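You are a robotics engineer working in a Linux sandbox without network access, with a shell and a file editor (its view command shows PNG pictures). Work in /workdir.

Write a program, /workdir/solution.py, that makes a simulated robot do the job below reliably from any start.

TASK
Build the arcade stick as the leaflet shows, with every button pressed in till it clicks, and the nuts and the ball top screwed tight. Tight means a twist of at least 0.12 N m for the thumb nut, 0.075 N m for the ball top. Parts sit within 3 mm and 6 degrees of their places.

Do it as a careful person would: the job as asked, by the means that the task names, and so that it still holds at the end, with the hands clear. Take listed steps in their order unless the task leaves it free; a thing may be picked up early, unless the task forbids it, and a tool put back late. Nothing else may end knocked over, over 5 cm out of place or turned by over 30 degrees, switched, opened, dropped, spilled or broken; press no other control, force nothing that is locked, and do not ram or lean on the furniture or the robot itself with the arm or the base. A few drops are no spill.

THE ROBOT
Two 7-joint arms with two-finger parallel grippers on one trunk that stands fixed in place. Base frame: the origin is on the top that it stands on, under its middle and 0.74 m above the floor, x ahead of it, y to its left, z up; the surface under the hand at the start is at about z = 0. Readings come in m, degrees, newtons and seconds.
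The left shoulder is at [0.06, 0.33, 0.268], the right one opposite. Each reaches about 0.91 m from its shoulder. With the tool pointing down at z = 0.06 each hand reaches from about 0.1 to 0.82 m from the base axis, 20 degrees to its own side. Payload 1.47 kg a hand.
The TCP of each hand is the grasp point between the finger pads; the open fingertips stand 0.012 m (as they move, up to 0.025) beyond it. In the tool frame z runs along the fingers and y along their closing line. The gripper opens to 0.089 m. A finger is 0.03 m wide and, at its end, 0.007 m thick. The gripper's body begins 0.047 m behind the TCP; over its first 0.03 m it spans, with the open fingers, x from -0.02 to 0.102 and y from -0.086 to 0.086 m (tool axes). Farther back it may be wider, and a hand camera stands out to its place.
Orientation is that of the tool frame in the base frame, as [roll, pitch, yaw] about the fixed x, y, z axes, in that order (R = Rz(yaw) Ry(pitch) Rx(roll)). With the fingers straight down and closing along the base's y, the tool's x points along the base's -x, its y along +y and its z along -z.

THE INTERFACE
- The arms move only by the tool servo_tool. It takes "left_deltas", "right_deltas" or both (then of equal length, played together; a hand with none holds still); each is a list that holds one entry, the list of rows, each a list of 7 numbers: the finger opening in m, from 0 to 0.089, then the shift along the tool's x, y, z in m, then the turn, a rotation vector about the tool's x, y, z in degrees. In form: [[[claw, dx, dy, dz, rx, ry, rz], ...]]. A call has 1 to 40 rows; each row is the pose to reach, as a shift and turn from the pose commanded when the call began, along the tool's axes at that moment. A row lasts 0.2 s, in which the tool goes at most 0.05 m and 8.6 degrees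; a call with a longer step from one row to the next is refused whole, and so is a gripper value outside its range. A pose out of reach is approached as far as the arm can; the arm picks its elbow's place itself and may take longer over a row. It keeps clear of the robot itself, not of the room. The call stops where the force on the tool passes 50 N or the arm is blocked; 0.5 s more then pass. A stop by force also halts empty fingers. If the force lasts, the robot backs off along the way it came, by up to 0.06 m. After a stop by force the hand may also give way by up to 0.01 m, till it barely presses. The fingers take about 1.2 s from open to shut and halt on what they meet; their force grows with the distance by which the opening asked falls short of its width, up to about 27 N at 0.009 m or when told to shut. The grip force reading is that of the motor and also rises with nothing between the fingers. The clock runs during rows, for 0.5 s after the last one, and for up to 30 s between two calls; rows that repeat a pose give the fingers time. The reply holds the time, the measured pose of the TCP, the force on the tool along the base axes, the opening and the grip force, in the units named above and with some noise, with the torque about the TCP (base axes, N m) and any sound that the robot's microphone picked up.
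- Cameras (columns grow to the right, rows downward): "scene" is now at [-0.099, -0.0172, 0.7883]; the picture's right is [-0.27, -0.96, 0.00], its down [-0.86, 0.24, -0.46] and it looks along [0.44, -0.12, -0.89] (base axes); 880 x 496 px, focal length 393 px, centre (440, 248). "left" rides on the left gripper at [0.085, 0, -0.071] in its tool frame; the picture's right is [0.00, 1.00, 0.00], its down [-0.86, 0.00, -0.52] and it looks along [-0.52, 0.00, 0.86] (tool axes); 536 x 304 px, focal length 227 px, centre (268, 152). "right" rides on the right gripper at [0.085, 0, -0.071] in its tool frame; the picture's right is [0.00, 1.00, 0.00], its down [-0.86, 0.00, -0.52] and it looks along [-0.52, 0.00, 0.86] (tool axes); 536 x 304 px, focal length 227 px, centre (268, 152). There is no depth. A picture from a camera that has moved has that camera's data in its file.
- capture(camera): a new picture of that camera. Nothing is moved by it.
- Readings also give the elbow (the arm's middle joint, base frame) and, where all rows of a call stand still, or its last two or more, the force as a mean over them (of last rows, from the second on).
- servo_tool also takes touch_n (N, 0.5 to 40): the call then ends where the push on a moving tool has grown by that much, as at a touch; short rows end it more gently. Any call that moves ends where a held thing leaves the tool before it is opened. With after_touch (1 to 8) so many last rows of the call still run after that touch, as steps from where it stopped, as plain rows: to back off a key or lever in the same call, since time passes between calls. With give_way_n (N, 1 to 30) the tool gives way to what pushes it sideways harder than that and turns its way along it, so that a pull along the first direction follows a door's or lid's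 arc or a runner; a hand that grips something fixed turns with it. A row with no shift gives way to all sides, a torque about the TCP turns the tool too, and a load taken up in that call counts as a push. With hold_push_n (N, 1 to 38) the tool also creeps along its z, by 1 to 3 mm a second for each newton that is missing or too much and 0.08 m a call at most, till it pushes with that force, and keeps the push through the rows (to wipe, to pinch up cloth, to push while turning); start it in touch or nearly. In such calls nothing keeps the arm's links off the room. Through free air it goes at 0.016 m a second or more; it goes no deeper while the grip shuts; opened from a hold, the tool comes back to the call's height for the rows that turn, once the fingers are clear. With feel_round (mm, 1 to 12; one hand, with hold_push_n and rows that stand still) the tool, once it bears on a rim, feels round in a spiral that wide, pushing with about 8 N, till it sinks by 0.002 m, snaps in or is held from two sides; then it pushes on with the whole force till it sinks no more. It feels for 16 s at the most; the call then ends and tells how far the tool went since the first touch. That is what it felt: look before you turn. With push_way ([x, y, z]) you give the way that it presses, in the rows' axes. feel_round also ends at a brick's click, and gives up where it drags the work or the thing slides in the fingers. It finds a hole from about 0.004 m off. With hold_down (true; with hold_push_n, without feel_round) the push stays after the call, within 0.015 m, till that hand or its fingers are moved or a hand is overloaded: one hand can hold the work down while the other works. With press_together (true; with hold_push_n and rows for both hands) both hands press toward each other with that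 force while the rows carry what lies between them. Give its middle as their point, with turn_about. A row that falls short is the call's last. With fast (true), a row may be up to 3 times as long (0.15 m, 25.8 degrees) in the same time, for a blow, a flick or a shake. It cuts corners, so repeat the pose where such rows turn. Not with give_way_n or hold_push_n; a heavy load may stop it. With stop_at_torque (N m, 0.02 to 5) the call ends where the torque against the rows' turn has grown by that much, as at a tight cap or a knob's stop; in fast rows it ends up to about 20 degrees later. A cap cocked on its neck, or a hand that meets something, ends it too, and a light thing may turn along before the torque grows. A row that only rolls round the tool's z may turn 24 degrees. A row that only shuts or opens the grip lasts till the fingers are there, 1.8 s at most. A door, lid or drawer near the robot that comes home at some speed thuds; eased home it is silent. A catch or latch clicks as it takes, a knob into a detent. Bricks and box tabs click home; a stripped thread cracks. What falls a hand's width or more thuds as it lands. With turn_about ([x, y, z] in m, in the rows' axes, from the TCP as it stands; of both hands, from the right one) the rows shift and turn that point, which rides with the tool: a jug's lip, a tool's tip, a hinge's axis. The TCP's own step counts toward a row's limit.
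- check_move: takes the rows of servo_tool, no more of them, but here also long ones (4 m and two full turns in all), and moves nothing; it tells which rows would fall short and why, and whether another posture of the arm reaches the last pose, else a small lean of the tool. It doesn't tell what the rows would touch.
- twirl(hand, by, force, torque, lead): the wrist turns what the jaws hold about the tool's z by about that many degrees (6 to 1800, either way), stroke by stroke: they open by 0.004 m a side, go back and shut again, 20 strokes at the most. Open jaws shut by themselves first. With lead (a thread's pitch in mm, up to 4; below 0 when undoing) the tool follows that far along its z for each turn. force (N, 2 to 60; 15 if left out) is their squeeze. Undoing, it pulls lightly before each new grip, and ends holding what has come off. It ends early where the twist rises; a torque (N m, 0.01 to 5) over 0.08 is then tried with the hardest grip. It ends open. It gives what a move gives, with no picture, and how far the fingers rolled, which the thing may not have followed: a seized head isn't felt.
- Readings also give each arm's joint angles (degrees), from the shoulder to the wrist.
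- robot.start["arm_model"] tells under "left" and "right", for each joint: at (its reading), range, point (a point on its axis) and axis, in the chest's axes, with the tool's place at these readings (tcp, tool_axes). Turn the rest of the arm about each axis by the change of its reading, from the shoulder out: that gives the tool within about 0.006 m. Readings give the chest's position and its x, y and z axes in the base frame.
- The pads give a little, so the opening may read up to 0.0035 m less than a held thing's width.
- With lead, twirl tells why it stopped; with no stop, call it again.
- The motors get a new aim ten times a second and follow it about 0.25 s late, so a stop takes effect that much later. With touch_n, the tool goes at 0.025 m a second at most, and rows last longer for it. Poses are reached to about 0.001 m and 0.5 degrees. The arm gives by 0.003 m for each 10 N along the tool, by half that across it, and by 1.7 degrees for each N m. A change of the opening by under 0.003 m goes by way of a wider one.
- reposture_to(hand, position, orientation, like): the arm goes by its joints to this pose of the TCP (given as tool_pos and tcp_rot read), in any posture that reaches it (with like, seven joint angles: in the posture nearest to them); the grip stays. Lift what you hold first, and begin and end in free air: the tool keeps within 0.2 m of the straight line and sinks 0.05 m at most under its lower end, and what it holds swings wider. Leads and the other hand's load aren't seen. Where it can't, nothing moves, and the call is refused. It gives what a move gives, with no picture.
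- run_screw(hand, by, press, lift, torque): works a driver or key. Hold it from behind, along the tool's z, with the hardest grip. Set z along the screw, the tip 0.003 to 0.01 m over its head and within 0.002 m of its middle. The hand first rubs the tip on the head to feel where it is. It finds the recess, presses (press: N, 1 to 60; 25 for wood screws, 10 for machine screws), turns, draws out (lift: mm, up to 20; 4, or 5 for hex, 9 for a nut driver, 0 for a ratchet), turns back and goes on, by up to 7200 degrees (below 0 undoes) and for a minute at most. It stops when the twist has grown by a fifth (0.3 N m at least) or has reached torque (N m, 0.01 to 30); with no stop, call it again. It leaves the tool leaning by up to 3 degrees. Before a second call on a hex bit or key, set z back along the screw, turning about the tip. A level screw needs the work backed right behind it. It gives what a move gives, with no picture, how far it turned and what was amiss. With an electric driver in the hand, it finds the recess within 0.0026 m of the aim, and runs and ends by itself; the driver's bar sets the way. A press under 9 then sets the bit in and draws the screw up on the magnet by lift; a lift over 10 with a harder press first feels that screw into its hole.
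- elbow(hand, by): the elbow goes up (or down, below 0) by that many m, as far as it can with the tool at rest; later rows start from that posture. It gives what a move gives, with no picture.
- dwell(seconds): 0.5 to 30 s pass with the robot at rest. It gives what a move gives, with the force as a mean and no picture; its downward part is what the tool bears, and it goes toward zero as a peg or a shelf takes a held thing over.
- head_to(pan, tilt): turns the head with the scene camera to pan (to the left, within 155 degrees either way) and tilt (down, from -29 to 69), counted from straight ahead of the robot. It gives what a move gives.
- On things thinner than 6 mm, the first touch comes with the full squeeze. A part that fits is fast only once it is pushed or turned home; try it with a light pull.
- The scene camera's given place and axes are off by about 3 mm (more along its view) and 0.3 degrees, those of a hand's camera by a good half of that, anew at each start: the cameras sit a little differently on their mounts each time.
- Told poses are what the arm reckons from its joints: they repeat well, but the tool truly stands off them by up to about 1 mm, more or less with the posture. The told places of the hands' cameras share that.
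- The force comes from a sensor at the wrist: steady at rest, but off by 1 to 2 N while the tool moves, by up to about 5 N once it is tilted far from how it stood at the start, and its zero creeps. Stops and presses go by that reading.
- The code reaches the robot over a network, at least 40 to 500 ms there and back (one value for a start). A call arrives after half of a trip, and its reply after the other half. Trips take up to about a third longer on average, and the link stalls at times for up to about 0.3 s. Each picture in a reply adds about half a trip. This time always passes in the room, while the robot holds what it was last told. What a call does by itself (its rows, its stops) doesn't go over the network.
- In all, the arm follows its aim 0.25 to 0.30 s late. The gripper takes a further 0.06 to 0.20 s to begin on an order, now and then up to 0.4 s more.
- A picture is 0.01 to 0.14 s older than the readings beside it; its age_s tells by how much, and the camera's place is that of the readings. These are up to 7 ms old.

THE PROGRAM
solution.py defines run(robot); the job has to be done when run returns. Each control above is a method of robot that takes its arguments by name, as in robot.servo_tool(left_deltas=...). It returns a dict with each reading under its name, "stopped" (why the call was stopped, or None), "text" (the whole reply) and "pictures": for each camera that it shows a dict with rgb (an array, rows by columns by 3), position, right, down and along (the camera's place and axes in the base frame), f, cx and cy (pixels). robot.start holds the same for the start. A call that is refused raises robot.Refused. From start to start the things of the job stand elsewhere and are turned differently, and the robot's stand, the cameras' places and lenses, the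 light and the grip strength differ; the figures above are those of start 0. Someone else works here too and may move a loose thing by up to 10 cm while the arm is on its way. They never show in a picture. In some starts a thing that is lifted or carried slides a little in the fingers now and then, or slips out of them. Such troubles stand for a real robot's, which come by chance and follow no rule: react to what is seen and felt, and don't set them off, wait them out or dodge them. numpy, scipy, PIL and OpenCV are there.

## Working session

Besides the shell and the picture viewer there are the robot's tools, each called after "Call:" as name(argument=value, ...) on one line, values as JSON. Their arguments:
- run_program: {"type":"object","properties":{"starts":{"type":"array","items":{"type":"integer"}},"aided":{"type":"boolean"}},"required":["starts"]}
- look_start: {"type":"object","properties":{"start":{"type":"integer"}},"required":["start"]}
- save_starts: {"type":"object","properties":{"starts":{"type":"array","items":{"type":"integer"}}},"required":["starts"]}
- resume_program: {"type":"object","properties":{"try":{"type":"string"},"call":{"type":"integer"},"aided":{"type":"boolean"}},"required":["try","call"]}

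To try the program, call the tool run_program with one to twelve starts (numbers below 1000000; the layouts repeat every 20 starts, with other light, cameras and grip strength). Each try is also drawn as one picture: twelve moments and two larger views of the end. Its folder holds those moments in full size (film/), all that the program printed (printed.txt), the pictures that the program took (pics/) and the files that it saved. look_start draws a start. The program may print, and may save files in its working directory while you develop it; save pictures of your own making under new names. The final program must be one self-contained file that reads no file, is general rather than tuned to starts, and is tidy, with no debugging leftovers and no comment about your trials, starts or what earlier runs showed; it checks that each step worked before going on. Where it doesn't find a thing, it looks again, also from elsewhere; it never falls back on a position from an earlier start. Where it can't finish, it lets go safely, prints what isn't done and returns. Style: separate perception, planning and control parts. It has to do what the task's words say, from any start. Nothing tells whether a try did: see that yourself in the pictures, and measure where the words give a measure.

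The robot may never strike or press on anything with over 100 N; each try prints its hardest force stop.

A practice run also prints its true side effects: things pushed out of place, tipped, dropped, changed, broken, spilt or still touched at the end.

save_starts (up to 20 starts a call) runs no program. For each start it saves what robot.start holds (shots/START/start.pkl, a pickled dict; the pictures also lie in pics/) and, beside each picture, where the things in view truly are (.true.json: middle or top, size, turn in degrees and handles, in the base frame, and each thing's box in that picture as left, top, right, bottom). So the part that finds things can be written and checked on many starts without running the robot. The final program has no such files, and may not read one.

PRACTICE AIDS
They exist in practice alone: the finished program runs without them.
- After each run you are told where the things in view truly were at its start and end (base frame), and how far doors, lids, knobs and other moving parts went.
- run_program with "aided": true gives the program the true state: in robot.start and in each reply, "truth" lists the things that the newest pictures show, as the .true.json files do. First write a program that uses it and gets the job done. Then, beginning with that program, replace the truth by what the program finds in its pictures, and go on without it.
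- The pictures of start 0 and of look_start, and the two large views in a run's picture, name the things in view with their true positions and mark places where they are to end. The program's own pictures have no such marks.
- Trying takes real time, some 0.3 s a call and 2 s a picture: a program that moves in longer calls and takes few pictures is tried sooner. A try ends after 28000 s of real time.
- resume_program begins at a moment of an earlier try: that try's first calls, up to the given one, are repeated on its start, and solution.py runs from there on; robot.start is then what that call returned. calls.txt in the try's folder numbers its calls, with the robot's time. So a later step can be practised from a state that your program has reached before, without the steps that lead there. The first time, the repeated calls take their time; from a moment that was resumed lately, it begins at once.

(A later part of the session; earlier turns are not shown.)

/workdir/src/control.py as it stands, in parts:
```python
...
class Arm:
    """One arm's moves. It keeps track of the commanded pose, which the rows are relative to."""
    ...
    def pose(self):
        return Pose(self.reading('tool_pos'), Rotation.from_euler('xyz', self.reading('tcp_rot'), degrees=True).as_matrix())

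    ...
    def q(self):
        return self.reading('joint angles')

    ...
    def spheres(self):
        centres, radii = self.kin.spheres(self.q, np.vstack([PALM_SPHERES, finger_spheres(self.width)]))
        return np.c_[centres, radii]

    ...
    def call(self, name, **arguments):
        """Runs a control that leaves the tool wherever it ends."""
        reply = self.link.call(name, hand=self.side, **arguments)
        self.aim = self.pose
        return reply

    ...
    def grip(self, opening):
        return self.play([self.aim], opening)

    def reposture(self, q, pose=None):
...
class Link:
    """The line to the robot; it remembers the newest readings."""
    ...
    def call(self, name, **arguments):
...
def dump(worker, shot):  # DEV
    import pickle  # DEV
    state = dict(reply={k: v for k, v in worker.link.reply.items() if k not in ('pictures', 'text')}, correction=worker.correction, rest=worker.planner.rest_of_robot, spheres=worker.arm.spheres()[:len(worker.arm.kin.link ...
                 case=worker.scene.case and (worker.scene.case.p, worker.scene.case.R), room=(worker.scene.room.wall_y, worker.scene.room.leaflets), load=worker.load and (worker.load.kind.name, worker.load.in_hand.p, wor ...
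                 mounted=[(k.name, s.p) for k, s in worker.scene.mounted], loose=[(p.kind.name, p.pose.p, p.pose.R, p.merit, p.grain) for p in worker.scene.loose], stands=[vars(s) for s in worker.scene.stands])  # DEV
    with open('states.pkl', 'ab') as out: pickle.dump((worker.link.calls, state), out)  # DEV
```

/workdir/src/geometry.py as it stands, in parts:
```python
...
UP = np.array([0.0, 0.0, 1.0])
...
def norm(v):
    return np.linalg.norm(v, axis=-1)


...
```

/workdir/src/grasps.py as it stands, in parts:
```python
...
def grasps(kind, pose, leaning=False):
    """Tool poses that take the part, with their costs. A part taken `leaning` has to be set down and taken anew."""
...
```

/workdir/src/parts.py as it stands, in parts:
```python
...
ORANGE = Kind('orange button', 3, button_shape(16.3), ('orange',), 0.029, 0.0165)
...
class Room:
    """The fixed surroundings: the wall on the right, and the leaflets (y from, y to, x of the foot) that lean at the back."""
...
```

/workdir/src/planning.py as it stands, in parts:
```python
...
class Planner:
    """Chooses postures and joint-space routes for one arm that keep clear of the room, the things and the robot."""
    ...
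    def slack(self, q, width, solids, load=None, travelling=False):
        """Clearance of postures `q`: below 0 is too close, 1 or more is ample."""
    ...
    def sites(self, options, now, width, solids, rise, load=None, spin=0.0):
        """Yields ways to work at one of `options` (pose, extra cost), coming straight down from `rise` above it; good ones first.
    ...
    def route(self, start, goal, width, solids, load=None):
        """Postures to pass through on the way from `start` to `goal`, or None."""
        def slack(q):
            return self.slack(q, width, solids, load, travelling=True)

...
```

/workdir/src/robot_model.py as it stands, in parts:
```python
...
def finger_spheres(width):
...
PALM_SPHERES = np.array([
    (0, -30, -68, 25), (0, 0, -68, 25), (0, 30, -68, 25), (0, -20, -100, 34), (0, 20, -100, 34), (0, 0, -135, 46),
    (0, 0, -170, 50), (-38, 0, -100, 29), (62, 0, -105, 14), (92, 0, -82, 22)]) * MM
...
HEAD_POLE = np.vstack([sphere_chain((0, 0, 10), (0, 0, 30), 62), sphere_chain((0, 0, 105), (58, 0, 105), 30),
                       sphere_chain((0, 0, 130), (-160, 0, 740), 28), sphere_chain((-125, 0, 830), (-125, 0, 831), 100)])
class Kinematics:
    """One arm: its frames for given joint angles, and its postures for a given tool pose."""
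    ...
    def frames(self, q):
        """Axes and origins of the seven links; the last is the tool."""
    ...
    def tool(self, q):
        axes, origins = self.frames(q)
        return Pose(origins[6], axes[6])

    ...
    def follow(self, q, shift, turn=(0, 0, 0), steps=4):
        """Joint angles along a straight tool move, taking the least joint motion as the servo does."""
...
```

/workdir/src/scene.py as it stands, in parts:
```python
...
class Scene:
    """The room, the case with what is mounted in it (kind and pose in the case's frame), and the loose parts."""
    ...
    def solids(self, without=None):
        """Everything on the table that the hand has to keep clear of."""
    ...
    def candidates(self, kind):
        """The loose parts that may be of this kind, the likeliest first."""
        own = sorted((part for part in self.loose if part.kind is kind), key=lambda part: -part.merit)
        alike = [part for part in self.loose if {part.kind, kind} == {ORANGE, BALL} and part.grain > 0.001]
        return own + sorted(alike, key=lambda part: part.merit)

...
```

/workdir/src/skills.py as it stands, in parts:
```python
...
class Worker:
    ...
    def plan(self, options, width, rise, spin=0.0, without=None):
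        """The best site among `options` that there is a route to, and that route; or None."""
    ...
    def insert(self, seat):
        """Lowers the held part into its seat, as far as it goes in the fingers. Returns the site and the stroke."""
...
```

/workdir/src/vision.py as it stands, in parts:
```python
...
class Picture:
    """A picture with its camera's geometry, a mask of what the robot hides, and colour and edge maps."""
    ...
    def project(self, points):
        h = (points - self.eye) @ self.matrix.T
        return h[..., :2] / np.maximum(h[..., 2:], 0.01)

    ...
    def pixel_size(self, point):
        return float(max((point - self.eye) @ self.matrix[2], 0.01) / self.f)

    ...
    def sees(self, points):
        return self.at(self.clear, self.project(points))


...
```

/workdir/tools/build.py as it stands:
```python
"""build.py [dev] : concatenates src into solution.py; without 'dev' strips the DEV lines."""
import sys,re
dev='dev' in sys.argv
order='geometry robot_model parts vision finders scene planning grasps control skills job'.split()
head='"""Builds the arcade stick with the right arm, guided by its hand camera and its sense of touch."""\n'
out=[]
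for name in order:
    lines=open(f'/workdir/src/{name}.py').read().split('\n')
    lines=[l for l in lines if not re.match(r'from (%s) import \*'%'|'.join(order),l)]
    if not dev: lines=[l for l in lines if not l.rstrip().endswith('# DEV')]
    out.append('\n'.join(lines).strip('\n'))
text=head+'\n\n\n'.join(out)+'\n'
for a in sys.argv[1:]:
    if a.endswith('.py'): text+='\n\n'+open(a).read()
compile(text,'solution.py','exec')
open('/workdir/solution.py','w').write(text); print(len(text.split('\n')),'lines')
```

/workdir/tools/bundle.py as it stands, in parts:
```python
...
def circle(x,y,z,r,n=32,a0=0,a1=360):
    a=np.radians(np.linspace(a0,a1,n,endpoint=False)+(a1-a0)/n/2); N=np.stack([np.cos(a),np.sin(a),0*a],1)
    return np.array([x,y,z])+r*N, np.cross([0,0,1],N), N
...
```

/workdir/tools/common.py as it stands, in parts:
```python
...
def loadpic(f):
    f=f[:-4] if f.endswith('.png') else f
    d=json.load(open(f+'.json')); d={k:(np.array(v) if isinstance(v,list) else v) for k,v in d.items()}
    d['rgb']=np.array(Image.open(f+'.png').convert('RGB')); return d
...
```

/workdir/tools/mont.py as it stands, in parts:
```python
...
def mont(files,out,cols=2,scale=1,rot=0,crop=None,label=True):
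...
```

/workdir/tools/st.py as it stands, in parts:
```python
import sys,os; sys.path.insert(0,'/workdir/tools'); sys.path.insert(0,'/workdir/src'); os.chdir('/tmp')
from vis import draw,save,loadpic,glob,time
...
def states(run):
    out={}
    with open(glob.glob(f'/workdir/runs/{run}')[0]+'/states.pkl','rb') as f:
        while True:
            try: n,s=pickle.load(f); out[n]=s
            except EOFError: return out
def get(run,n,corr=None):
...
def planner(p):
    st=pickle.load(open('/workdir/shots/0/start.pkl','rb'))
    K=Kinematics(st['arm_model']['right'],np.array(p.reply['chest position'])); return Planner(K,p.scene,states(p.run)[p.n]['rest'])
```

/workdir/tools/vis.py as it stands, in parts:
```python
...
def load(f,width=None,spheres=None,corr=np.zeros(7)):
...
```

```bash
cd /workdir; for s in 48 59; do echo == $s; head -30 runs/023_start$s/log.txt | grep -v picture; tail -32 runs/023_start$s/log.txt | cut -c1-260; done
```

```text
== 48
calibration [-0.55  0.11  1.17  0.03 -0.    0.01  0.04] [293.48  28.39  12.  ] 3.5546129362745464 0.923287859225407 0.8678304239401496
room -0.6019164373725179 [[0.03949999999997656, 0.3504999999999703, 0.5375000000000005], [-0.45300000000001295, -0.009500000000022053, 0.5450000000000004]] case [ 265.37 -180.58    0.  ] -89.50887344872643
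   lever unit 1 [(437, -166, np.float64(0.99))]
   encoder board 1 [(482, 116, np.float64(0.86))]
   thumb nut 4 [(343, -345, np.float64(1.06)), (418, -417, np.float64(1.04)), (232, -534, np.float64(1.03)), (98, -168, np.float64(1.05))]
   teal button 3 [(339, -402, np.float64(1.09)), (380, -483, np.float64(1.08)), (245, -430, np.float64(1.04))]
   orange button 3 [(487, -235, np.float64(1.1)), (381, -277, np.float64(1.06)), (67, -517, np.float64(0.92))]
   white button 3 [(307, -552, np.float64(0.9)), (178, -420, np.float64(1.05)), (93, -112, np.float64(0.97))]
   shaft sleeve 1 [(497, 50, np.float64(1.19))]
   dust washer 1 [(447, 31, np.float64(0.87))]
   ball top 1 [(459, -39, np.float64(1.03))]
STEP lever unit [-58  -6] 35 62.2
 approach lever unit [ 436.68 -165.53    0.  ]  0.6
   seen [ 437. -165.    0.] -0.1 0.81 1.0 TRUE [436, -165, 42] yaw 156.0 tilt 0 z [0.0, 0.083]
   grip 0.0516 [-0.2   0.1   0.03]
 hover lever unit 0.6 0.0
      held0 [0.23 0.03 0.  ] 0.66 slid [ 0.24 -0.25 -0.28] 0.66
   held [0.02 0.23 0.  ] [ 259.03 -122.75  130.3 ] 90.7 lean 1.9 0.66 0.76 TRUE [259, -123, 172] yaw -179.0 tilt 0 z [0.13, 0.213]
   sits teal button [-0.09  0.38] 0.59 1.0 colour 0.86
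STEP orange button [  2 -36] 354 741.2
 approach orange button [ 382.88 -278.43    0.  ]  1.2
  picture 358 746.1 [ 383.8 -278.1  134.5] [  8. -20.   1. 153.   0.  46. -36.]
   seen [ 382.22 -277.53    0.  ] 0.0 0.66 1.0 TRUE [382, -277, 14] yaw 148.0 tilt 0 z [0.0, 0.029]
   grip 0.0324 [0.38 0.23 0.03]
 hover orange button 2.2 0.0
  picture 365 757.2 [ 229.5 -182.1  170.3] [ 28. -52.  12. 166.  11.  65.  16.]
      held0 [ 0.6  -0.71  0.  ] 0.72 slid [ 0.54 -0.74 -0.09] 0.73
   held [ 0.39  0.85 -0.  ] [ 229.71 -182.73  130.2 ] -29.4 lean 0.9 0.72 0.81 TRUE [229, -182, 145] yaw 118.0 tilt 0 z [0.13, 0.159]
   case [ 264.81 -180.14] -89.59 0.9 0.69
   left -1.3 [ 0.19 -0.14] TRUE [228, -182, 57] yaw 118.0 tilt 0 z [0.043, 0.072]
   left -1.3 [ 0.19 -0.14] TRUE [228, -182, 57] yaw 118.0 tilt 0 z [0.043, 0.072]
   left -1.3 [ 0.19 -0.14] TRUE [228, -182, 57] yaw 118.0 tilt 0 z [0.043, 0.072]
   left -1.3 [ 0.19 -0.14] TRUE [228, -182, 57] yaw 118.0 tilt 0 z [0.043, 0.072]
     # 372 servo_tool 768.2 ['heard: snap', 'stopped in row 5 touch'] [0.1 0.2 0.3]
   press 7 1 0.3
  picture 376 771.5 [ 228.9 -182.5  124.4] [ 29. -47.  14. 172.  13.  55.  16.]
   case [ 265.01 -180.09] -89.62 0.87 0.61
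   sits orange button [-0.1  -0.01] 0.58 1.0 colour 0.92
STEP orange button [ 40 -28] 377 773.0
     # 382 reposture_to 781.3 ['the right wrist leant on something, up to 59 N', 'hardest press of base, trunk or arm so far: 59 N', 'stops so far: 1', 'stopped (right hand): the arm was blocked (hand on something outside)'] [-0.1  0.5 -0.3]
TROUBLE the arm was stopped: stopped (right hand): the arm was blocked (hand on something outside); the commanded pose is now the measured one 382
     # 383 servo_tool 782.6 ['the right wrist leant on something, up to 18 N', 'hardest press of base, trunk or arm so far: 59 N', 'stops so far: 2', 'stopped in row 2 (right hand): the arm was blocked'] [-0.3  0.3 -0.5]
TROUBLE the arm was stopped: stopped in row 2 (right hand): the arm was blocked; the commanded pose is now the measured one 383
     # 384 servo_tool 783.5 ['hardest press of base, trunk or arm so far: 59 N', 'stops so far: 2'] [-0.4  0.  -0.1]
     # 385 reposture_to 784.7 ['the right wrist leant on something, up to 24 N', 'hardest press of base, trunk or arm so far: 59 N', 'stops so far: 3', 'stopped (right hand): the arm was blocked (hand on something outside)'] [ 0.   0.4 -0.5]
TROUBLE the arm was stopped: stopped (right hand): the arm was blocked (hand on something outside); the commanded pose is now the measured one 385
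     # 386 servo_tool 785.6 ['the right wrist leant on something, up to 14 N', 'hardest press of base, trunk or arm so far: 59 N', 'stops so far: 3'] [-0.3 -0.1 -0.5]
     # 387 reposture_to 786.7 ['the right wrist leant on something, up to 54 N', 'hardest press of base, trunk or arm so far: 59 N', 'stops so far: 4', 'stopped (right hand): the arm was blocked (hand on something outside)'] [-0.1  0.2 -0.4]
TROUBLE the arm was stopped: stopped (right hand): the arm was blocked (hand on something outside); the commanded pose is now the measured one 387
     # 388 servo_tool 787.9 ['the right wrist leant on something, up to 26 N', 'hardest press of base, trunk or arm so far: 59 N', 'stops so far: 5', 'stopped in row 2 (right hand): the arm was blocked'] [ 0.1 -0.1 -0.4]
== 59
calibration [-0.08  0.24  1.5   0.07  0.06  0.03  0.13] [230.37 168.58  12.  ] -27.42117730272615 0.8869955394999505 0.88
room -0.4965091042556427 [[-0.3930000000000142, 0.04799999999997672, 0.5325000000000004], [0.13949999999997442, 0.457999999999968, 0.5375000000000005]] case [265.13 -79.78   0.  ] -89.67227580644398
   lever unit 1 [(439, 49, np.float64(1.0))]
   encoder board 1 [(406, -62, np.float64(1.09))]
   thumb nut 4 [(416, -446, np.float64(1.13)), (319, -221, np.float64(1.12)), (416, -175, np.float64(1.12)), (299, -338, np.float64(1.04))]
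   teal button 3 [(349, -281, np.float64(1.07)), (83, -412, np.float64(0.99)), (267, -425, np.float64(1.11))]
   orange button 3 [(195, -337, np.float64(1.13)), (102, -69, np.float64(1.11)), (19, -167, np.float64(1.05))]
   white button 3 [(491, -90, np.float64(0.88)), (485, -271, np.float64(0.96)), (139, -285, np.float64(0.9))]
   shaft sleeve 1 [(366, 15, np.float64(0.9))]
   dust washer 1 [(527, 83, np.float64(0.95))]
   ball top 1 [(240, -241, np.float64(0.93))]
STEP lever unit [-58  -6] 37 49.8
 approach lever unit [438.87  49.02   0.  ]  1.2
   seen [438.82  48.7    0.  ] -0.0 0.75 1.0 TRUE [439, 48, 42] yaw -158.0 tilt 0 z [0.0, 0.083]
   grip 0.052 [-0.52  0.1   0.03]
 hover lever unit 2.8 0.0
      held0 [-0.8   0.35  0.  ] 0.7 slid [-0.81  0.12 -0.4 ] 0.72
   held [ 0.36 -0.8   0.  ] [257.52 -20.91 130.1 ] 90.6 lean 0.8 0.7 0.76 TRUE [258, -21, 171] yaw -90.0 tilt 0 z [0.129, 0.213]
   left -0.3 [0.05 0.43] TRUE [265, -83, 58] yaw -63.0 tilt 0 z [0.044, 0.073]
   left -0.3 [0.05 0.43] TRUE [265, -83, 58] yaw -63.0 tilt 0 z [0.044, 0.073]
     # 337 servo_tool 655.6 ['heard: snap', 'stopped in row 5 touch'] [-0.7 -0.7  0.6]
   press 7 1 1.1
  picture 341 658.5 [264.  -83.4 124.4] [ 16. -24.  36. 155.  19.  47. -84.]
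   case [262.37 -81.13] -89.47 0.84 0.7
   sits teal button [-0.03 -0.  ] 0.59 1.0 colour 0.86
STEP teal button [40 10] 342 659.7
 approach teal button [ 349.82 -281.22    0.  ]  0.7
  picture 346 664.7 [ 349.1 -281.   134.8] [ -1. -28.  11. 159.   7.  48. -86.]
   seen [ 349.44 -282.01    0.  ] 0.0 0.61 1.0 TRUE [350, -282, 14] yaw -153.0 tilt 0 z [0.0, 0.029]
   grip 0.0328 [-0.54  0.31  0.23]
 hover teal button 1.5 0.0
  picture 353 675.0 [ 272.4 -121.3  170.6] [ 14. -35.  29. 154.  19.  58. -77.]
      held0 [-1.15 -0.59  0.  ] 0.64 slid [-1.13 -0.65 -0.09] 0.64
   held [-0.26 -1.26  0.  ] [ 271.78 -122.06  130.3 ] 15.5 lean 1.1 0.64 0.85 TRUE [272, -122, 145] yaw -137.0 tilt 0 z [0.13, 0.16]
   case [262.5  -80.98] -89.44 0.85 0.56
     # 355 servo_tool 679.6 ['stopped in row 5 touch'] [ 0.  -1.1  0. ]
   left -0.5 [-0.11  0.32] TRUE [273, -121, 58] yaw -137.0 tilt 0 z [0.044, 0.073]
   left -0.5 [-0.11  0.32] TRUE [273, -121, 58] yaw -137.0 tilt 0 z [0.044, 0.073]
   left -0.5 [-0.11  0.32] TRUE [273, -121, 58] yaw -137.0 tilt 0 z [0.044, 0.073]
   left -0.5 [-0.11  0.32] TRUE [273, -121, 58] yaw -137.0 tilt 0 z [0.044, 0.073]
     # 360 servo_tool 685.4 ['heard: snap', 'stopped in row 4 touch'] [-1.6 -0.9  2.6]
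   press 7 1 0.9
  picture 364 688.3 [ 272.2 -120.6  124.7] [ 15. -29.  31. 159.  20.  48. -76.]
   case [262.52 -81.25] -89.5 0.85 0.51
   sits teal button [0.02 0.19] 0.57 0.97 colour 0.86
STEP teal button [78  6] 365 689.4
TROUBLE no teal button can be reached 365
TROUBLE no teal button can be reached 365
TROUBLE no teal button can be reached 365
TROUBLE no teal button can be reached 365
```

```bash
cd /workdir; cat tools/mont.py | head -30; ls runs/023_start48 runs/023_start44/pics | tail -12; grep -n "" runs/023_start48/calls.txt | sed -n 376,390p | cut -c1-420; ls runs/023_start48/film
```

```text
import sys
from PIL import Image, ImageDraw
def mont(files,out,cols=2,scale=1,rot=0,crop=None,label=True):
    ims=[]
    for f in files:
        im=Image.open(f).convert('RGB')
        if crop: im=im.crop(crop)
        if rot: im=im.rotate(rot)
        im=im.resize((int(im.width*scale),int(im.height*scale)),Image.LANCZOS)
        if label: ImageDraw.Draw(im).text((2,2),f.split('/')[-1][:-4],fill=(255,255,0))
        ims.append(im)
    w=max(i.width for i in ims);h=max(i.height for i in ims)
    W=Image.new('RGB',(w*cols,h*((len(ims)+cols-1)//cols)))
    for i,im in enumerate(ims): W.paste(im,((i%cols)*w,(i//cols)*h))
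    W.save(out)
if __name__=='__main__':
    import argparse
    a=argparse.ArgumentParser(); a.add_argument('files',nargs='+'); a.add_argument('-o',default='/workdir/view/m.png'); a.add_argument('-c',type=int,default=2); a.add_argument('-s',type=float,default=1); a.add_argument('-r',type=int,default=0); a.add_argument('-k',default=None)
    a=a.parse_args(); mont(a.files,a.o,a.c,a.s,a.r,tuple(map(int,a.k.split(','))) if a.k else None)
660_right.json
660_right.png

runs/023_start48:
calls.txt
film
film.png
log.txt
pics
printed.txt
solution.py
states.pkl
376:376 771.6 s capture
377:377 773.0 s servo_tool
378:378 774.8 s reposture_to
379:379 776.2 s reposture_to
380:380 777.7 s reposture_to
381:381 779.2 s reposture_to
382:382 781.3 s reposture_to
383:383 782.6 s servo_tool
384:384 783.5 s servo_tool
385:385 784.7 s reposture_to
386:386 785.6 s servo_tool
387:387 786.7 s reposture_to
388:388 787.9 s servo_tool
00_0s.png
01_40s.png
02_71s.png
03_106s.png
04_132s.png
05_185s.png
06_233s.png
07_325s.png
08_410s.png
09_578s.png
10_676s.png
11_788s.png
```

View /workdir/runs/023_start48/film.png

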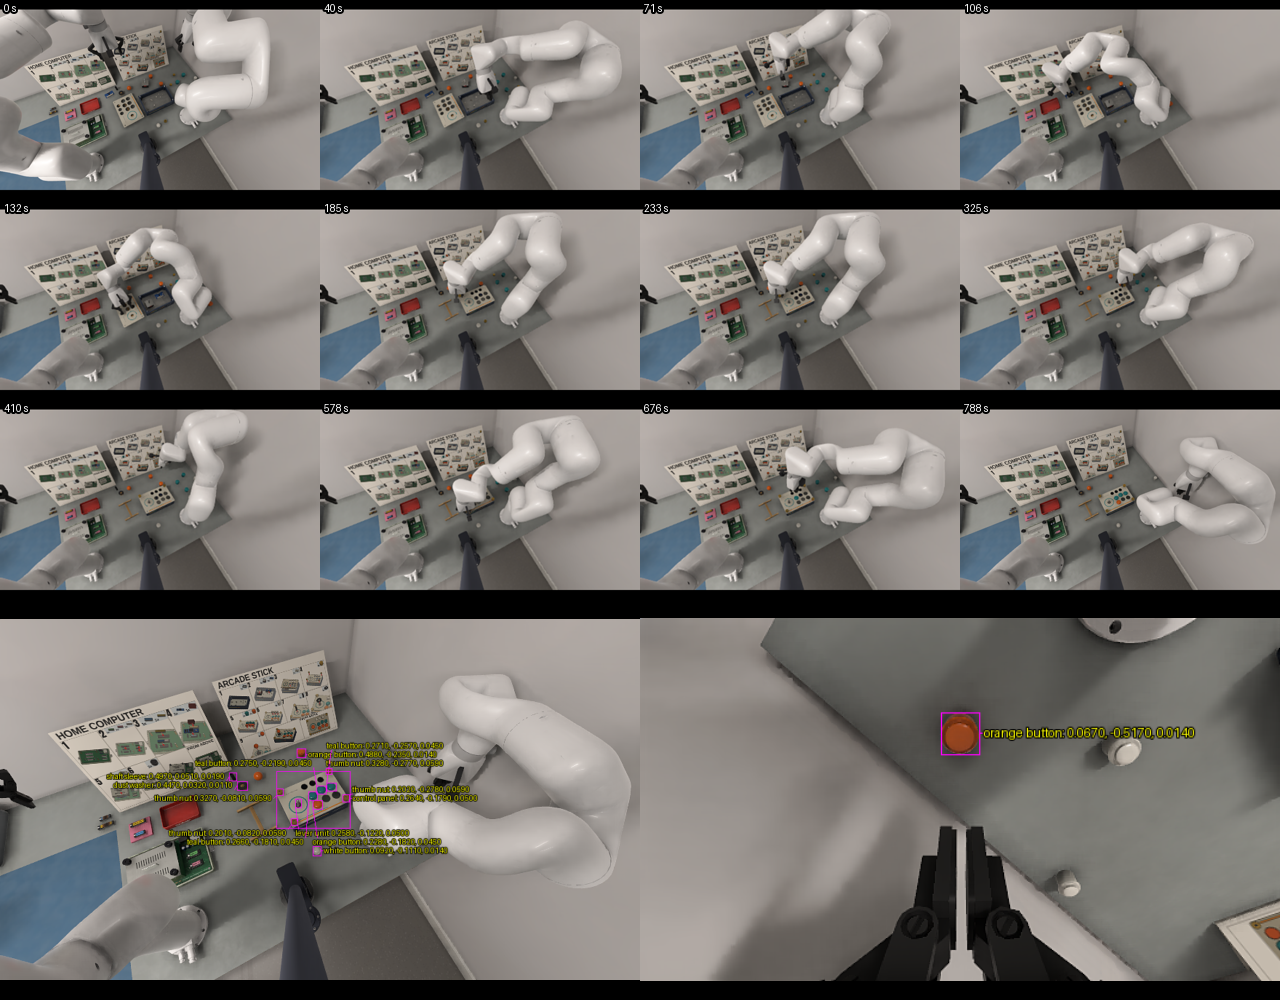

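```bash
cd /workdir; cat runs/023_start48/printed.txt | tail; cat > /tmp/a.py <<'E'
import sys; sys.path.insert(0,'/workdir/tools')
from st import *
p=get('023_start48',376); P=planner(p); sc=p.scene
print(sc.room.wall_y,[(x.kind.name,(x.pose.p*1000).round(),round(x.merit,2)) for x in sc.loose])
q0=np.array(p.reply['right_joint angles']); q0=P.kin.follow(q0,0.046*UP)[-1]
for part in sc.candidates(ORANGE):
  for leaning in (False,True):
    for site in itertools.islice(P.sites(grasps(ORANGE,part.pose,leaning),q0,0.0468,sc.solids(part),0.095),2):
        r=P.route(q0,site.q,0.0468,sc.solids())
        print(part.pose.p,leaning,site.q.round(),round(site.cost,1),None if r is None else np.array(r).round())
        if r is not None:
            for a,b in zip([q0]+r,r):
                L=np.linspace(a,b,20); c,rad=P.kin.spheres(L,np.vstack([PALM_SPHERES,finger_spheres(.04)]))
                g=c[...,1]-rad-sc.room.wall_y; lo=np.r_[P.kin.link_of,np.full(len(rad)-len(P.kin.link_of),6)]
                print('   ',[round(g[:,lo==k].min()*1000) for k in range(7)])
E
python3 /tmp/a.py; ls runs/023_start48/film; cat runs/023_start48/pics/*.json | tail -c 600
```

```text
trouble: the arm was stopped: stopped (right hand): the arm was blocked (hand on something outside); the commanded pose is now the measured one 382
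trouble: the arm was stopped: stopped in row 2 (right hand): the arm was blocked; the commanded pose is now the measured one 383
trouble: the arm was stopped: stopped (right hand): the arm was blocked (hand on something outside); the commanded pose is now the measured one 385
trouble: the arm was stopped: stopped (right hand): the arm was blocked (hand on something outside); the commanded pose is now the measured one 387
Stopped because the arm was stopped: stopped (right hand): the arm was blocked (hand on something outside); the commanded pose is now the measured one. Not done: orange button, orange button, white button, white button, white button, shaft sleeve, dust washer, ball top.
The hand could not withdraw: the arm was stopped: stopped in row 2 (right hand): the arm was blocked; the commanded pose is now the measured one.
-0.6019164373725179 [('ball top', array([459., -39.,   0.]), np.float64(1.03)), ('dust washer', array([447.,  31.,  10.]), np.float64(0.87)), ('shaft sleeve', array([497.,  51.,   0.]), np.float64(1.22)), ('orange button', array([ 488., -236.,    0.]), np.float64(1.05)), ('white button', array([  93., -111.,    0.]), np.float64(0.89)), ('dust washer', array([ 161., -223.,   10.]), np.float64(0.79)), ('orange button', array([  68., -516.,    0.]), np.float64(1.08)), ('white button', array([ 308., -553.,    0.]), np.float64(1.01)), ('white button', array([ 179., -419.,    0.]), np.float64(0.98)), ('dust washer', array([ 178., -268.,   10.]), np.float64(0.78)), ('dust washer', array([ 172., -172.,   10.]), np.float64(0.73))]
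[ 0.07 -0.52  0.  ] False [ -4. -48. -56. 157. 136. -63.  20.] 10.0 [[ 25. -49.   1. 162.  46.  33.  18.]
 [ 22. -46. -11. 159.  81.  -1.  21.]
 [ 19. -44. -22. 155. 116. -34.  23.]
 [ 15. -41. -34. 151. 152. -67.  25.]
 [ -4. -48. -56. 157. 136. -63.  20.]]
    [220, 153, 136, 74, 225, 277, 322]
    [220, 163, 141, 74, 222, 176, 155]
    [220, 173, 145, 74, 193, 121, 52]
    [220, 182, 148, 55, 150, 115, 38]
    [220, 191, 150, 50, 76, 28, 30]
[ 0.07 -0.52  0.  ] False [ -1. -51. -57. 157. 134. -66.  23.] 10.3 [[ 32. -46.  -6. 168.  62.  49.  20.]
 [ 24. -41. -16. 167.  83.  20.  20.]
 [ 17. -37. -26. 166. 104.  -8.  20.]
 [ 10. -32. -36. 165. 125. -37.  21.]
 [  2. -28. -46. 163. 146. -65.  21.]
 [ -1. -51. -57. 157. 134. -66.  23.]]
    [220, 152, 124, 59, 228, 277, 339]
    [220, 153, 124, 59, 220, 180, 223]
    [220, 172, 143, 72, 193, 124, 79]
    [220, 191, 158, 72, 160, 92, 19]
    [220, 207, 170, 67, 121, 88, 19]
    [220, 221, 178, 57, 76, 32, 30]
[ 0.07 -0.52  0.  ] True [-27. -50. -21. 172. -43.  85. -37.] 5.8 [[-27. -50. -21. 172. -43.  85. -37.]]
    [220, 153, 136, 76, 66, 77, 27]
[ 0.07 -0.52  0.  ] True [-16. -54. -31. 171. -48.  91. -32.] 6.0 [[-16. -54. -31. 171. -48.  91. -32.]]
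    [220, 153, 136, 76, 57, 77, 27]
[ 0.49 -0.24  0.  ] False [ 24.   1. -11. 132.   0.  47.  27.] 1.4 [[ 24.   1. -11. 132.   0.  47.  27.]]
    [220, 153, 136, 76, 241, 297, 300]
[ 0.49 -0.24  0.  ] False [ 36.   2. -24. 132.   1.  47.  27.] 1.4 [[ 36.   2. -24. 132.   1.  47.  27.]]
    [220, 153, 136, 76, 241, 297, 300]
[ 0.49 -0.24  0.  ] True [ 12.   7.  -8. 124.  22.  60.  51.] 2.9 [[ 12.   7.  -8. 124.  22.  60.  51.]]
    [220, 153, 136, 76, 204, 249, 245]
[ 0.49 -0.24  0.  ] True [ 18.   4. -15. 129.  26.  54.  62.] 2.9 [[ 18.   4. -15. 129.  26.  54.  62.]]
    [220, 153, 136, 76, 203, 241, 234]
[ 0.46 -0.04  0.  ] False [ 39.  11.  -3. 120.   1.  49.  21.] 1.5 [[ 39.  11.  -3. 120.   1.  49.  21.]]
    [220, 153, 136, 76, 250, 328, 353]
[ 0.46 -0.04  0.  ] False [ 49.  11. -13. 120.   3.  50.  19.] 1.5 [[ 49.  11. -13. 120.   3.  50.  19.]]
    [220, 153, 136, 76, 250, 328, 353]
[ 0.46 -0.04  0.  ] True [ 37.  15.  -9. 114.  25.  60.  59.] 3.1 [[ 37.  15.  -9. 114.  25.  60.  59.]]
    [220, 153, 136, 76, 250, 328, 353]
[ 0.46 -0.04  0.  ] True [ 25.  15.   4. 114.  22.  59.  61.] 3.1 [[ 25.  15.   4. 114.  22.  59.  61.]]
    [220, 153, 136, 76, 250, 328, 353]
00_0s.png
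01_40s.png
02_71s.png
03_106s.png
04_132s.png
05_185s.png
06_233s.png
07_325s.png
08_410s.png
09_578s.png
10_676s.png
11_788s.png
tion": [0.4444, -0.2183, 0.2048], "right": [0.7085, -0.7058, -0.0014], "down": [-0.6034, -0.6067, 0.5176], "along": [-0.3662, -0.3658, -0.8557], "f": 226.9, "cx": 268.0, "cy": 152.0, "age_s": 0.049}{"position": [0.3117, -0.1599, 0.2404], "right": [0.2706, -0.9627, -0.0029], "down": [-0.8243, -0.2332, 0.5159], "along": [-0.4974, -0.1373, -0.8567], "f": 226.9, "cx": 268.0, "cy": 152.0, "age_s": 0.038}{"position": [0.3118, -0.1606, 0.1947], "right": [0.2631, -0.9648, 0.0], "down": [-0.8253, -0.225, 0.518], "along": [-0.4997, -0.1364, -0.8554], "f": 226.9, "cx": 268.0, "cy": 152.0, "age_s": 0.018}
```

View /workdir/runs/023_start48/film/11_788s.png

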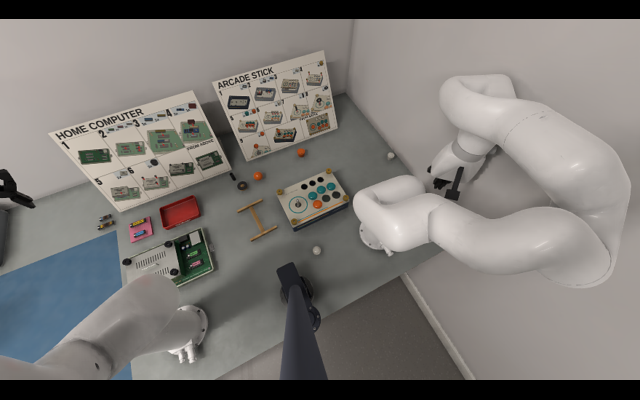

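```bash
cd /workdir; cat > /tmp/a.py <<'E'
import sys; sys.path.insert(0,'/workdir/tools')
from st import *
from mont import mont
S=states('023_start59'); fs=[]
for n in sorted(S)[:14]:
    p=get('023_start59',n); x=np.array([0.083,-0.412,0.02])
    if p.sees(x): print(n,p.project(x),p.file); fs.append(p.file)
S=states('023_start44'); p=get('023_start44',602); fs.append(p.file); print(p.file)
mont(fs,'/workdir/view/m.png',2,1.3)
E
python3 /tmp/a.py; cat tools/layouts.py | head -40
```

```text
5 [207.26  21.28] /workdir/runs/023_start59/pics/006_right.png
19 [222.32 103.41] /workdir/runs/023_start59/pics/023_right.png
/workdir/runs/023_start44/pics/660_right.png
WALL=[-.49,-.59,-.79,-.79,-.69,-.69,-.79,-.59,-.59,-.79,-.79,-.79,-.54,-.69,-.49,-.79,-.69,-.59,-.69,-.49]
```

View /workdir/view/m.png

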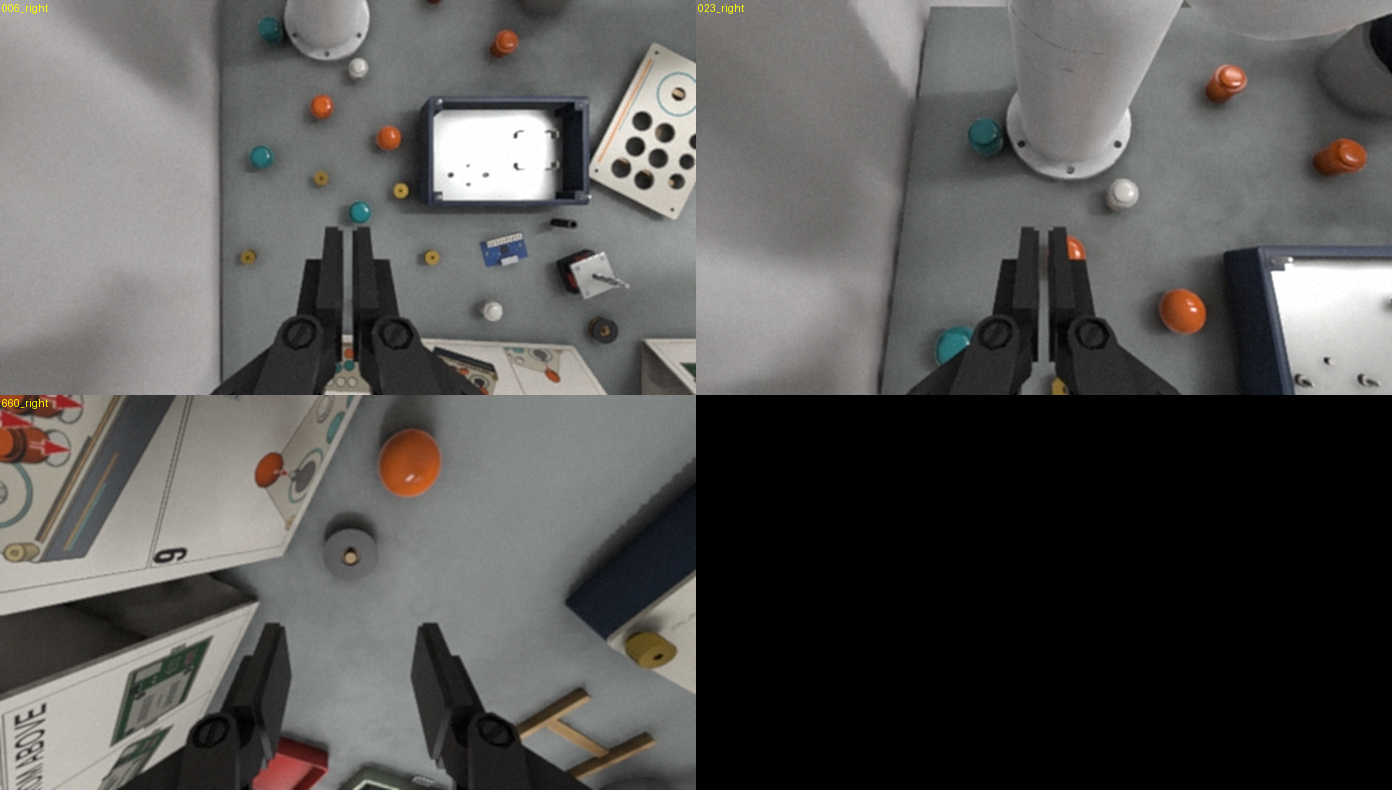

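```bash
cd /workdir; cat > solution.py <<'E'
import numpy as np
def run(robot):
    r=robot.start
    print('Q',r['right_joint angles'],r['right_tool_pos'],r['right_tcp_rot'])
    r=robot.dwell(seconds=1)
    print('Q',r['right_joint angles'],r['right_tool_pos'],r['right_tcp_rot'])
    robot.head_to(pan=-90,tilt=50)
    robot.capture(camera='scene')
    robot.capture(camera='right')
E
python3 - <<'E'
import pickle
st=pickle.load(open('/workdir/shots/0/start.pkl','rb')); print(st['arm_model']['right']['range'])
E
```

```text
[[-175.0, 175.0], [-116.0, 118.0], [-175.0, 175.0], [-3.0, 181.0], [-175.0, 175.0], [-95.0, 178.0], [-175.0, 175.0]]
```

Call:
resume_program(try="023_start48", call=382, aided=true)

```text
start 48: the program ran to its end; ended at 786 s after 4 calls; force stops 0; side effects: none; picture: runs/024_start48/film.png
truly, at the start (base frame, m): encoder board middle [0.482, 0.117, 0.006], turned -80.0 degrees; lever unit middle [0.436, -0.165, 0.042], turned 156.0 degrees; control panel middle [0.293, 0.029, 0.014], turned 4.0 degrees; shaft sleeve middle [0.497, 0.051, 0.019], turned 23.0 degrees; dust washer middle [0.447, 0.032, 0.011], turned 87.0 degrees; thumb nut middle [0.419, -0.417, 0.008], turned 175.0 degrees; thumb nut middle [0.343, -0.345, 0.008], turned 143.0 degrees; thumb nut middle [0.098, -0.167, 0.008], turned -118.0 degrees; orange button middle [0.488, -0.235, 0.014], turned -15.0 degrees; orange button middle [0.382, -0.277, 0.014], turned 148.0 degrees; teal button middle [0.245, -0.429, 0.014], turned 79.0 degrees; teal button middle [0.339, -0.402, 0.014], turned -69.0 degrees; teal button middle [0.38, -0.484, 0.014], turned 93.0 degrees; white button middle [0.092, -0.111, 0.014], turned -176.0 degrees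; white button middle [0.307, -0.552, 0.014], turned 71.0 degrees; ball top middle [0.458, -0.037, 0.016], turned 27.0 degrees
truly, at the end (base frame, m): encoder board middle [0.294, -0.219, 0.019], turned -90.0 degrees; lever unit middle [0.258, -0.122, 0.05], turned -180.0 degrees; control panel middle [0.264, -0.179, 0.05], turned -89.0 degrees; shaft sleeve middle [0.497, 0.051, 0.019], turned 23.0 degrees; dust washer middle [0.447, 0.032, 0.011], turned 87.0 degrees; thumb nut middle [0.202, -0.278, 0.059], turned -168.0 degrees; thumb nut middle [0.328, -0.277, 0.059], turned 73.0 degrees; orange button middle [0.488, -0.235, 0.014], turned -15.0 degrees; orange button middle [0.228, -0.182, 0.045], turned 117.0 degrees; orange button middle [0.067, -0.517, 0.014], turned -172.0 degrees; teal button middle [0.275, -0.219, 0.045], turned 153.0 degrees; teal button middle [0.271, -0.257, 0.045], turned -11.0 degrees; teal button middle [0.266, -0.181, 0.045], turned 131.0 degrees; white button middle [0.092, -0.111, 0.014], turned -176.0 degrees; white button middle [0.178, -0.419, 0.014], turned -52.0 degrees; white button middle [0.307, -0.552, 0.014], turned 71.0 degrees
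Q [-3.0, -49.9, -54.8, 158.0, 135.5, -63.9, 21.5] [0.0707, -0.515, 0.1349] [-179.7, 0.7, 136.0]
Q [-3.0, -49.9, -54.8, 158.0, 135.5, -63.9, 21.5] [0.0707, -0.5151, 0.1351] [-179.7, 0.8, 135.9]
```

```bash
cd /workdir; python3 tools/build.py dev; ls runs/024_start48/pics; cat > /tmp/a.py <<'E'
import sys; sys.path.insert(0,'/workdir/tools')
from st import *
p=get('023_start48',376); P=planner(p); K=P.kin
q=np.array([-3.0, -49.9, -54.8, 158.0, 135.5, -63.9, 21.5])
print(K.tool(q).p)
c,rad=K.spheres(q,np.vstack([PALM_SPHERES,finger_spheres(.004)]))
lo=np.r_[K.link_of,np.full(len(rad)-len(K.link_of),6)]
for k in range(7):
    i=np.argmin(np.where(lo==k,c[:,1]-rad,9)); print(k,(c[i]*1000).round(),rad[i],round((c[i,1]-rad[i])*1000))
f=sorted(glob.glob('/workdir/runs/024_start48/pics/*scene.png'))[-1]
s=loadpic(f); pic=Picture(s,np.zeros(7),np.array([[0,0,-5,.01]]))
im=cv2.resize(np.asarray(s['rgb']).astype(np.uint8),None,fx=1.6,fy=1.6)
for x,r,k in zip(c,rad,lo):
    if k in(4,5,6) and r>.01:
        u=pic.project(x)*1.6; cv2.circle(im,tuple(u.round().astype(int).tolist()),int(r/pic.pixel_size(x)*1.6),[(255,0,0),(0,160,0),(0,0,255)][k-4],1)
cv2.imwrite('/workdir/view/m.png',im[...,::-1])
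E
python3 /tmp/a.py
```

```text
1937 lines
437_scene.json
437_scene.png
438_right.json
438_right.png
[ 0.07 -0.51  0.13]
0 [  60. -330.  268.] 0.052000000000000005 -382
1 [ -85. -322.  390.] 0.048 -370
2 [-147. -362.  480.] 0.052000000000000005 -414
3 [  38. -498.  435.] 0.042 -540
4 [  66. -483.  425.] 0.038 -521
5 [ 145. -527.  382.] 0.039 -566
6 [  97. -540.  235.] 0.029 -569
```

View /workdir/view/m.png

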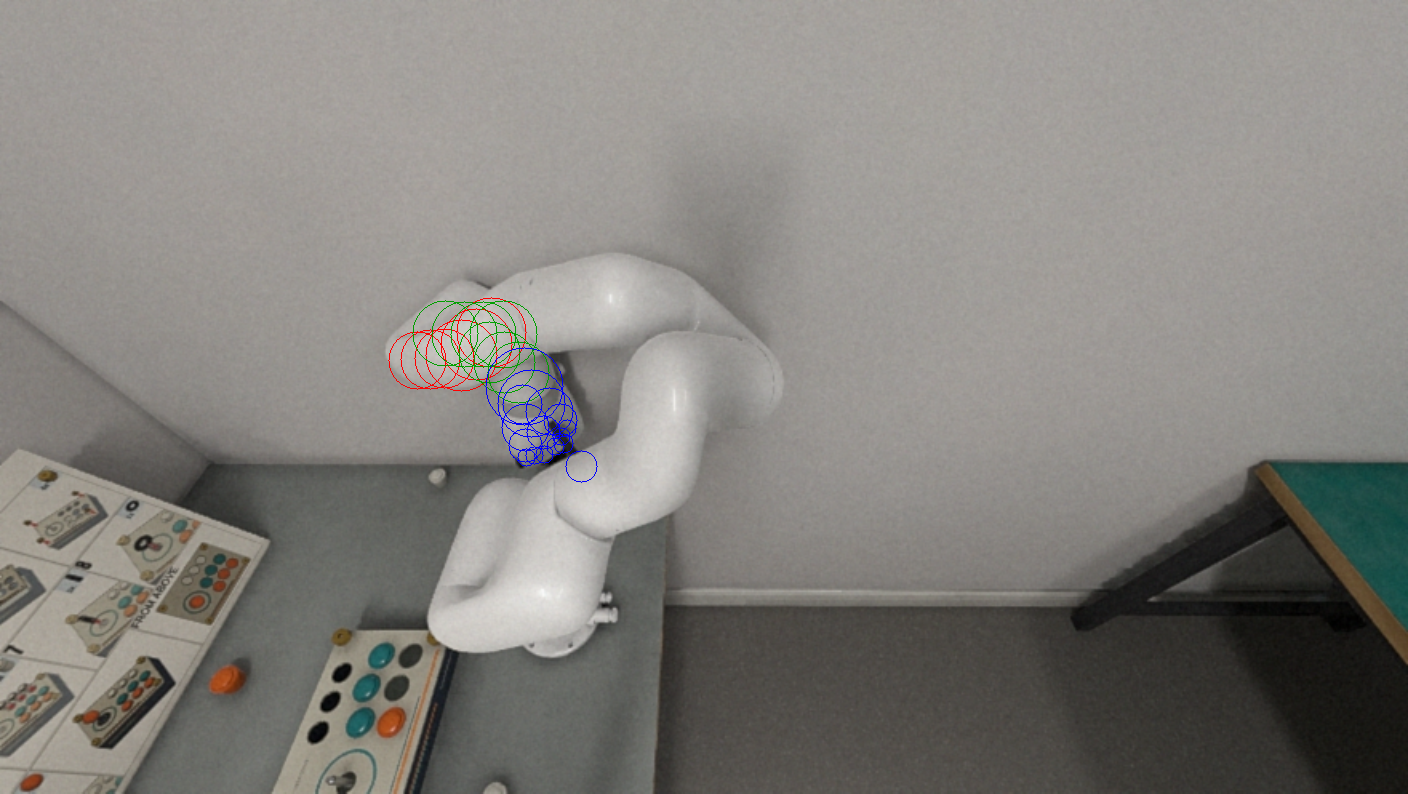

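```bash
cd /workdir
cat > /tmp/gen.py <<'E'
import sys; sys.path.insert(0,'/workdir/tools')
from st import *
st=pickle.load(open('/workdir/shots/0/start.pkl','rb'))
ch=np.array(st['chest position']); L=Kinematics(st['arm_model']['left'],ch); R=Kinematics(st['arm_model']['right'],ch)
c,r=R.spheres(np.array(st['right_joint angles']),np.vstack([PALM_SPHERES,finger_spheres(.089)]))
sc=Scene(Room(-.49,[(-1,1,.48)])); P=Planner(L,sc,np.vstack([HEAD_POLE,np.c_[c,r]]))
P.TRAVEL_MARGIN=(.04,.06); P.SELF_MARGIN=(.025,.05)
rng=np.random.default_rng(1)
q=rng.uniform(L.low+15,L.high-15,(400000,7)); q[:,5]=rng.uniform(20,160,len(q)); 
ax,o=L.frames(q); ok=(norm(o[4]-(-.27,.36,.47))<.09)&(o[6][:,0]<-.12)&(o[6][:,0]>-.5)&(o[6][:,2]>.12)&(np.abs(q[:,0])>95)&(q[:,0]>0)&(q[:,1]>-60)
q=q[ok]; print(len(q)); q=q[P.slack(q,.05,sc.solids(),None,True)>.5]; print(len(q))
now=np.array(st['left_joint angles']); plan=[]; pool=list(q[:60])
while pool and len(plan)<44:
    k=int(np.argmin([np.abs(x-now).max() for x in pool])); g=pool.pop(k)
    rt=P.route(now,g,.089,sc.solids())
    if rt is None: continue
    plan.append([x.round(1).tolist() for x in rt]); now=g
print(len(plan),sum(map(len,plan))); print(np.array([p[-1] for p in plan]).round())
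pickle.dump(plan,open('/workdir/tools/carve_plan.pkl','wb'))
E
python3 /tmp/gen.py | head -30
cat > solution.py <<'E'
import sys,pickle; sys.path.insert(0,'/workdir/src')
from job import *
def run(robot):
    link=Link(robot); arm=Arm(link,'left'); out=[]
    robot.head_to(pan=118,tilt=42)
    def shot():
        link.call('dwell',seconds=0.5); s=link.call('capture',camera='scene')['pictures']['scene']; out.append((arm.q,arm.width,s))
        pickle.dump(out,open('carve.pkl','wb'))
    shot(); arm.grip(0.047)
    for route in pickle.load(open('/workdir/tools/carve_plan.pkl','rb')):
        try:
            for q in route:
                if arm.reposture(np.array(q)): print('stopped'); return
                if np.abs(arm.q-q).max()>25: print('off',arm.q,q)
        except robot.Refused: print('refused'); continue
        shot()
    print(len(out))
E
```

```text
265
202
44 49
[[ 107.  -51.   61.  128.  -20.   88.  -96.]
 [ 123.   -9.   65.  128.  -36.   43.  -60.]
 [ 159.  -10.   30.  139.  -81.   29.  -68.]
 [ 130.  -25.   38.  144. -107.   35. -124.]
 [ 123.  -19.   41.  132. -116.   44. -137.]
 [  99.  -39.   61.  126. -122.   64. -149.]
 [ 136.   -7.   48.  135. -117.  112. -122.]
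 [ 115.   -6.   58.  120.  -88.  109.  -89.]
 [ 129.  -32.   55.  133.  -89.   86.  -57.]
 [  96.  -56.   64.  132. -143.  133.  -67.]
 [ 111.  -32.   63.  138. -155.  119.  -24.]
 [ 130.  -23.   38.  142. -158.   99.   14.]
 [  98.  -52.   50.  135. -127.   80.    7.]
 [ 108.  -34.   58.  132. -121.  117.   51.]
 [ 125.  -27.   42.  135. -126.  139.   66.]
 [ 137.   -9.   32.  127. -110.  106.   93.]
 [ 146.  -19.   46.  136. -111.   60.   43.]
 [ 139.   -8.   37.  123.  -80.   68.    1.]
 [ 116.  -34.   49.  130.  -66.   77.   36.]
 [ 108.    3.   78.  127.  -53.   68.   58.]
 [ 104.   23.   95.  119.  -34.   44.   83.]
 [ 111.    1.   86.  121.  -51.   75.  123.]
 [ 120.  -26.   44.  126.  -14.   88.   90.]
 [ 151.  -22.   28.  124.  -54.   58.  114.]
 [ 121.  -28.   49.  137.    5.   21.  119.]
 [ 101.  -24.   67.  123.   10.   44.  144.]
 [ 124.  -21.   56.  120.   30.   38.  153.]
```

Call:
run_program(starts=[0], aided=true)

```text
start 0: the program ran to its end; ended at 167 s after 141 calls; force stops 0; side effects: none; picture: runs/025_start0/film.png
truly, at the start (base frame, m): encoder board middle [0.477, 0.232, 0.006], turned 29.0 degrees; lever unit middle [0.443, -0.051, 0.042], turned 17.0 degrees; control panel middle [0.283, 0.132, 0.014], turned 3.0 degrees; shaft sleeve middle [0.459, 0.006, 0.019], turned 106.0 degrees; dust washer middle [0.46, 0.071, 0.011], turned 83.0 degrees; thumb nut middle [0.379, -0.039, 0.008], turned -54.0 degrees; thumb nut middle [0.072, -0.153, 0.008], turned 117.0 degrees; thumb nut middle [0.458, -0.175, 0.008], turned -7.0 degrees; thumb nut middle [0.447, -0.38, 0.008], turned 82.0 degrees; orange button middle [0.283, -0.449, 0.014], turned -98.0 degrees; orange button middle [0.405, -0.195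, 0.014], turned -50.0 degrees; orange button middle [0.339, -0.371, 0.014], turned 128.0 degrees; teal button middle [0.317, -0.244, 0.014], turned -13.0 degrees; teal button middle [0.117, -0.216, 0.014], turned -159.0 degrees; teal button middle [0.218, -0.304, 0.014], turned 118.0 degrees; white button middle [0.149, -0.055, 0.014], turned 134.0 degrees
truly, at the end (base frame, m): encoder board middle [0.477, 0.232, 0.006], turned 29.0 degrees; lever unit middle [0.443, -0.051, 0.042], turned 17.0 degrees; control panel middle [0.283, 0.132, 0.014], turned 3.0 degrees; shaft sleeve middle [0.459, 0.006, 0.019], turned 106.0 degrees; dust washer middle [0.46, 0.071, 0.011], turned 83.0 degrees; thumb nut middle [0.379, -0.039, 0.008], turned -54.0 degrees; thumb nut middle [0.458, -0.175, 0.008], turned -7.0 degrees; thumb nut middle [0.447, -0.38, 0.008], turned 82.0 degrees; orange button middle [0.283, -0.449, 0.014], turned -98.0 degrees; orange button middle [0.405, -0.195, 0.014], turned -50.0 degrees; orange button middle [0.339, -0.371, 0.014], turned 128.0 degrees; teal button middle [0.317, -0.244, 0.014], turned -13.0 degrees; white button middle [0.283, -0.386, 0.014], turned -98.0 degrees; ball top middle [0.445, -0.271, 0.016], turned 114.0 degrees; arcade stick case middle [0.265, -0.08, 0.031], turned -90.0 degrees; arcade stick leaflet middle [0.631, -0.111, 0.133], turned -94.0 degrees
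off [ 75.8 -33.7  25.2  85.8 160.9 -92.4  71.5] [67.3, -67.3, 16.9, 114.6, -3.9, 89.7, -124.7]
off [  60.3  -40.9   77.1  118.1   54.5  -87.5 -162.5] [97.7, -52.3, 49.7, 134.6, -127.1, 80.5, 7.2]
45
```

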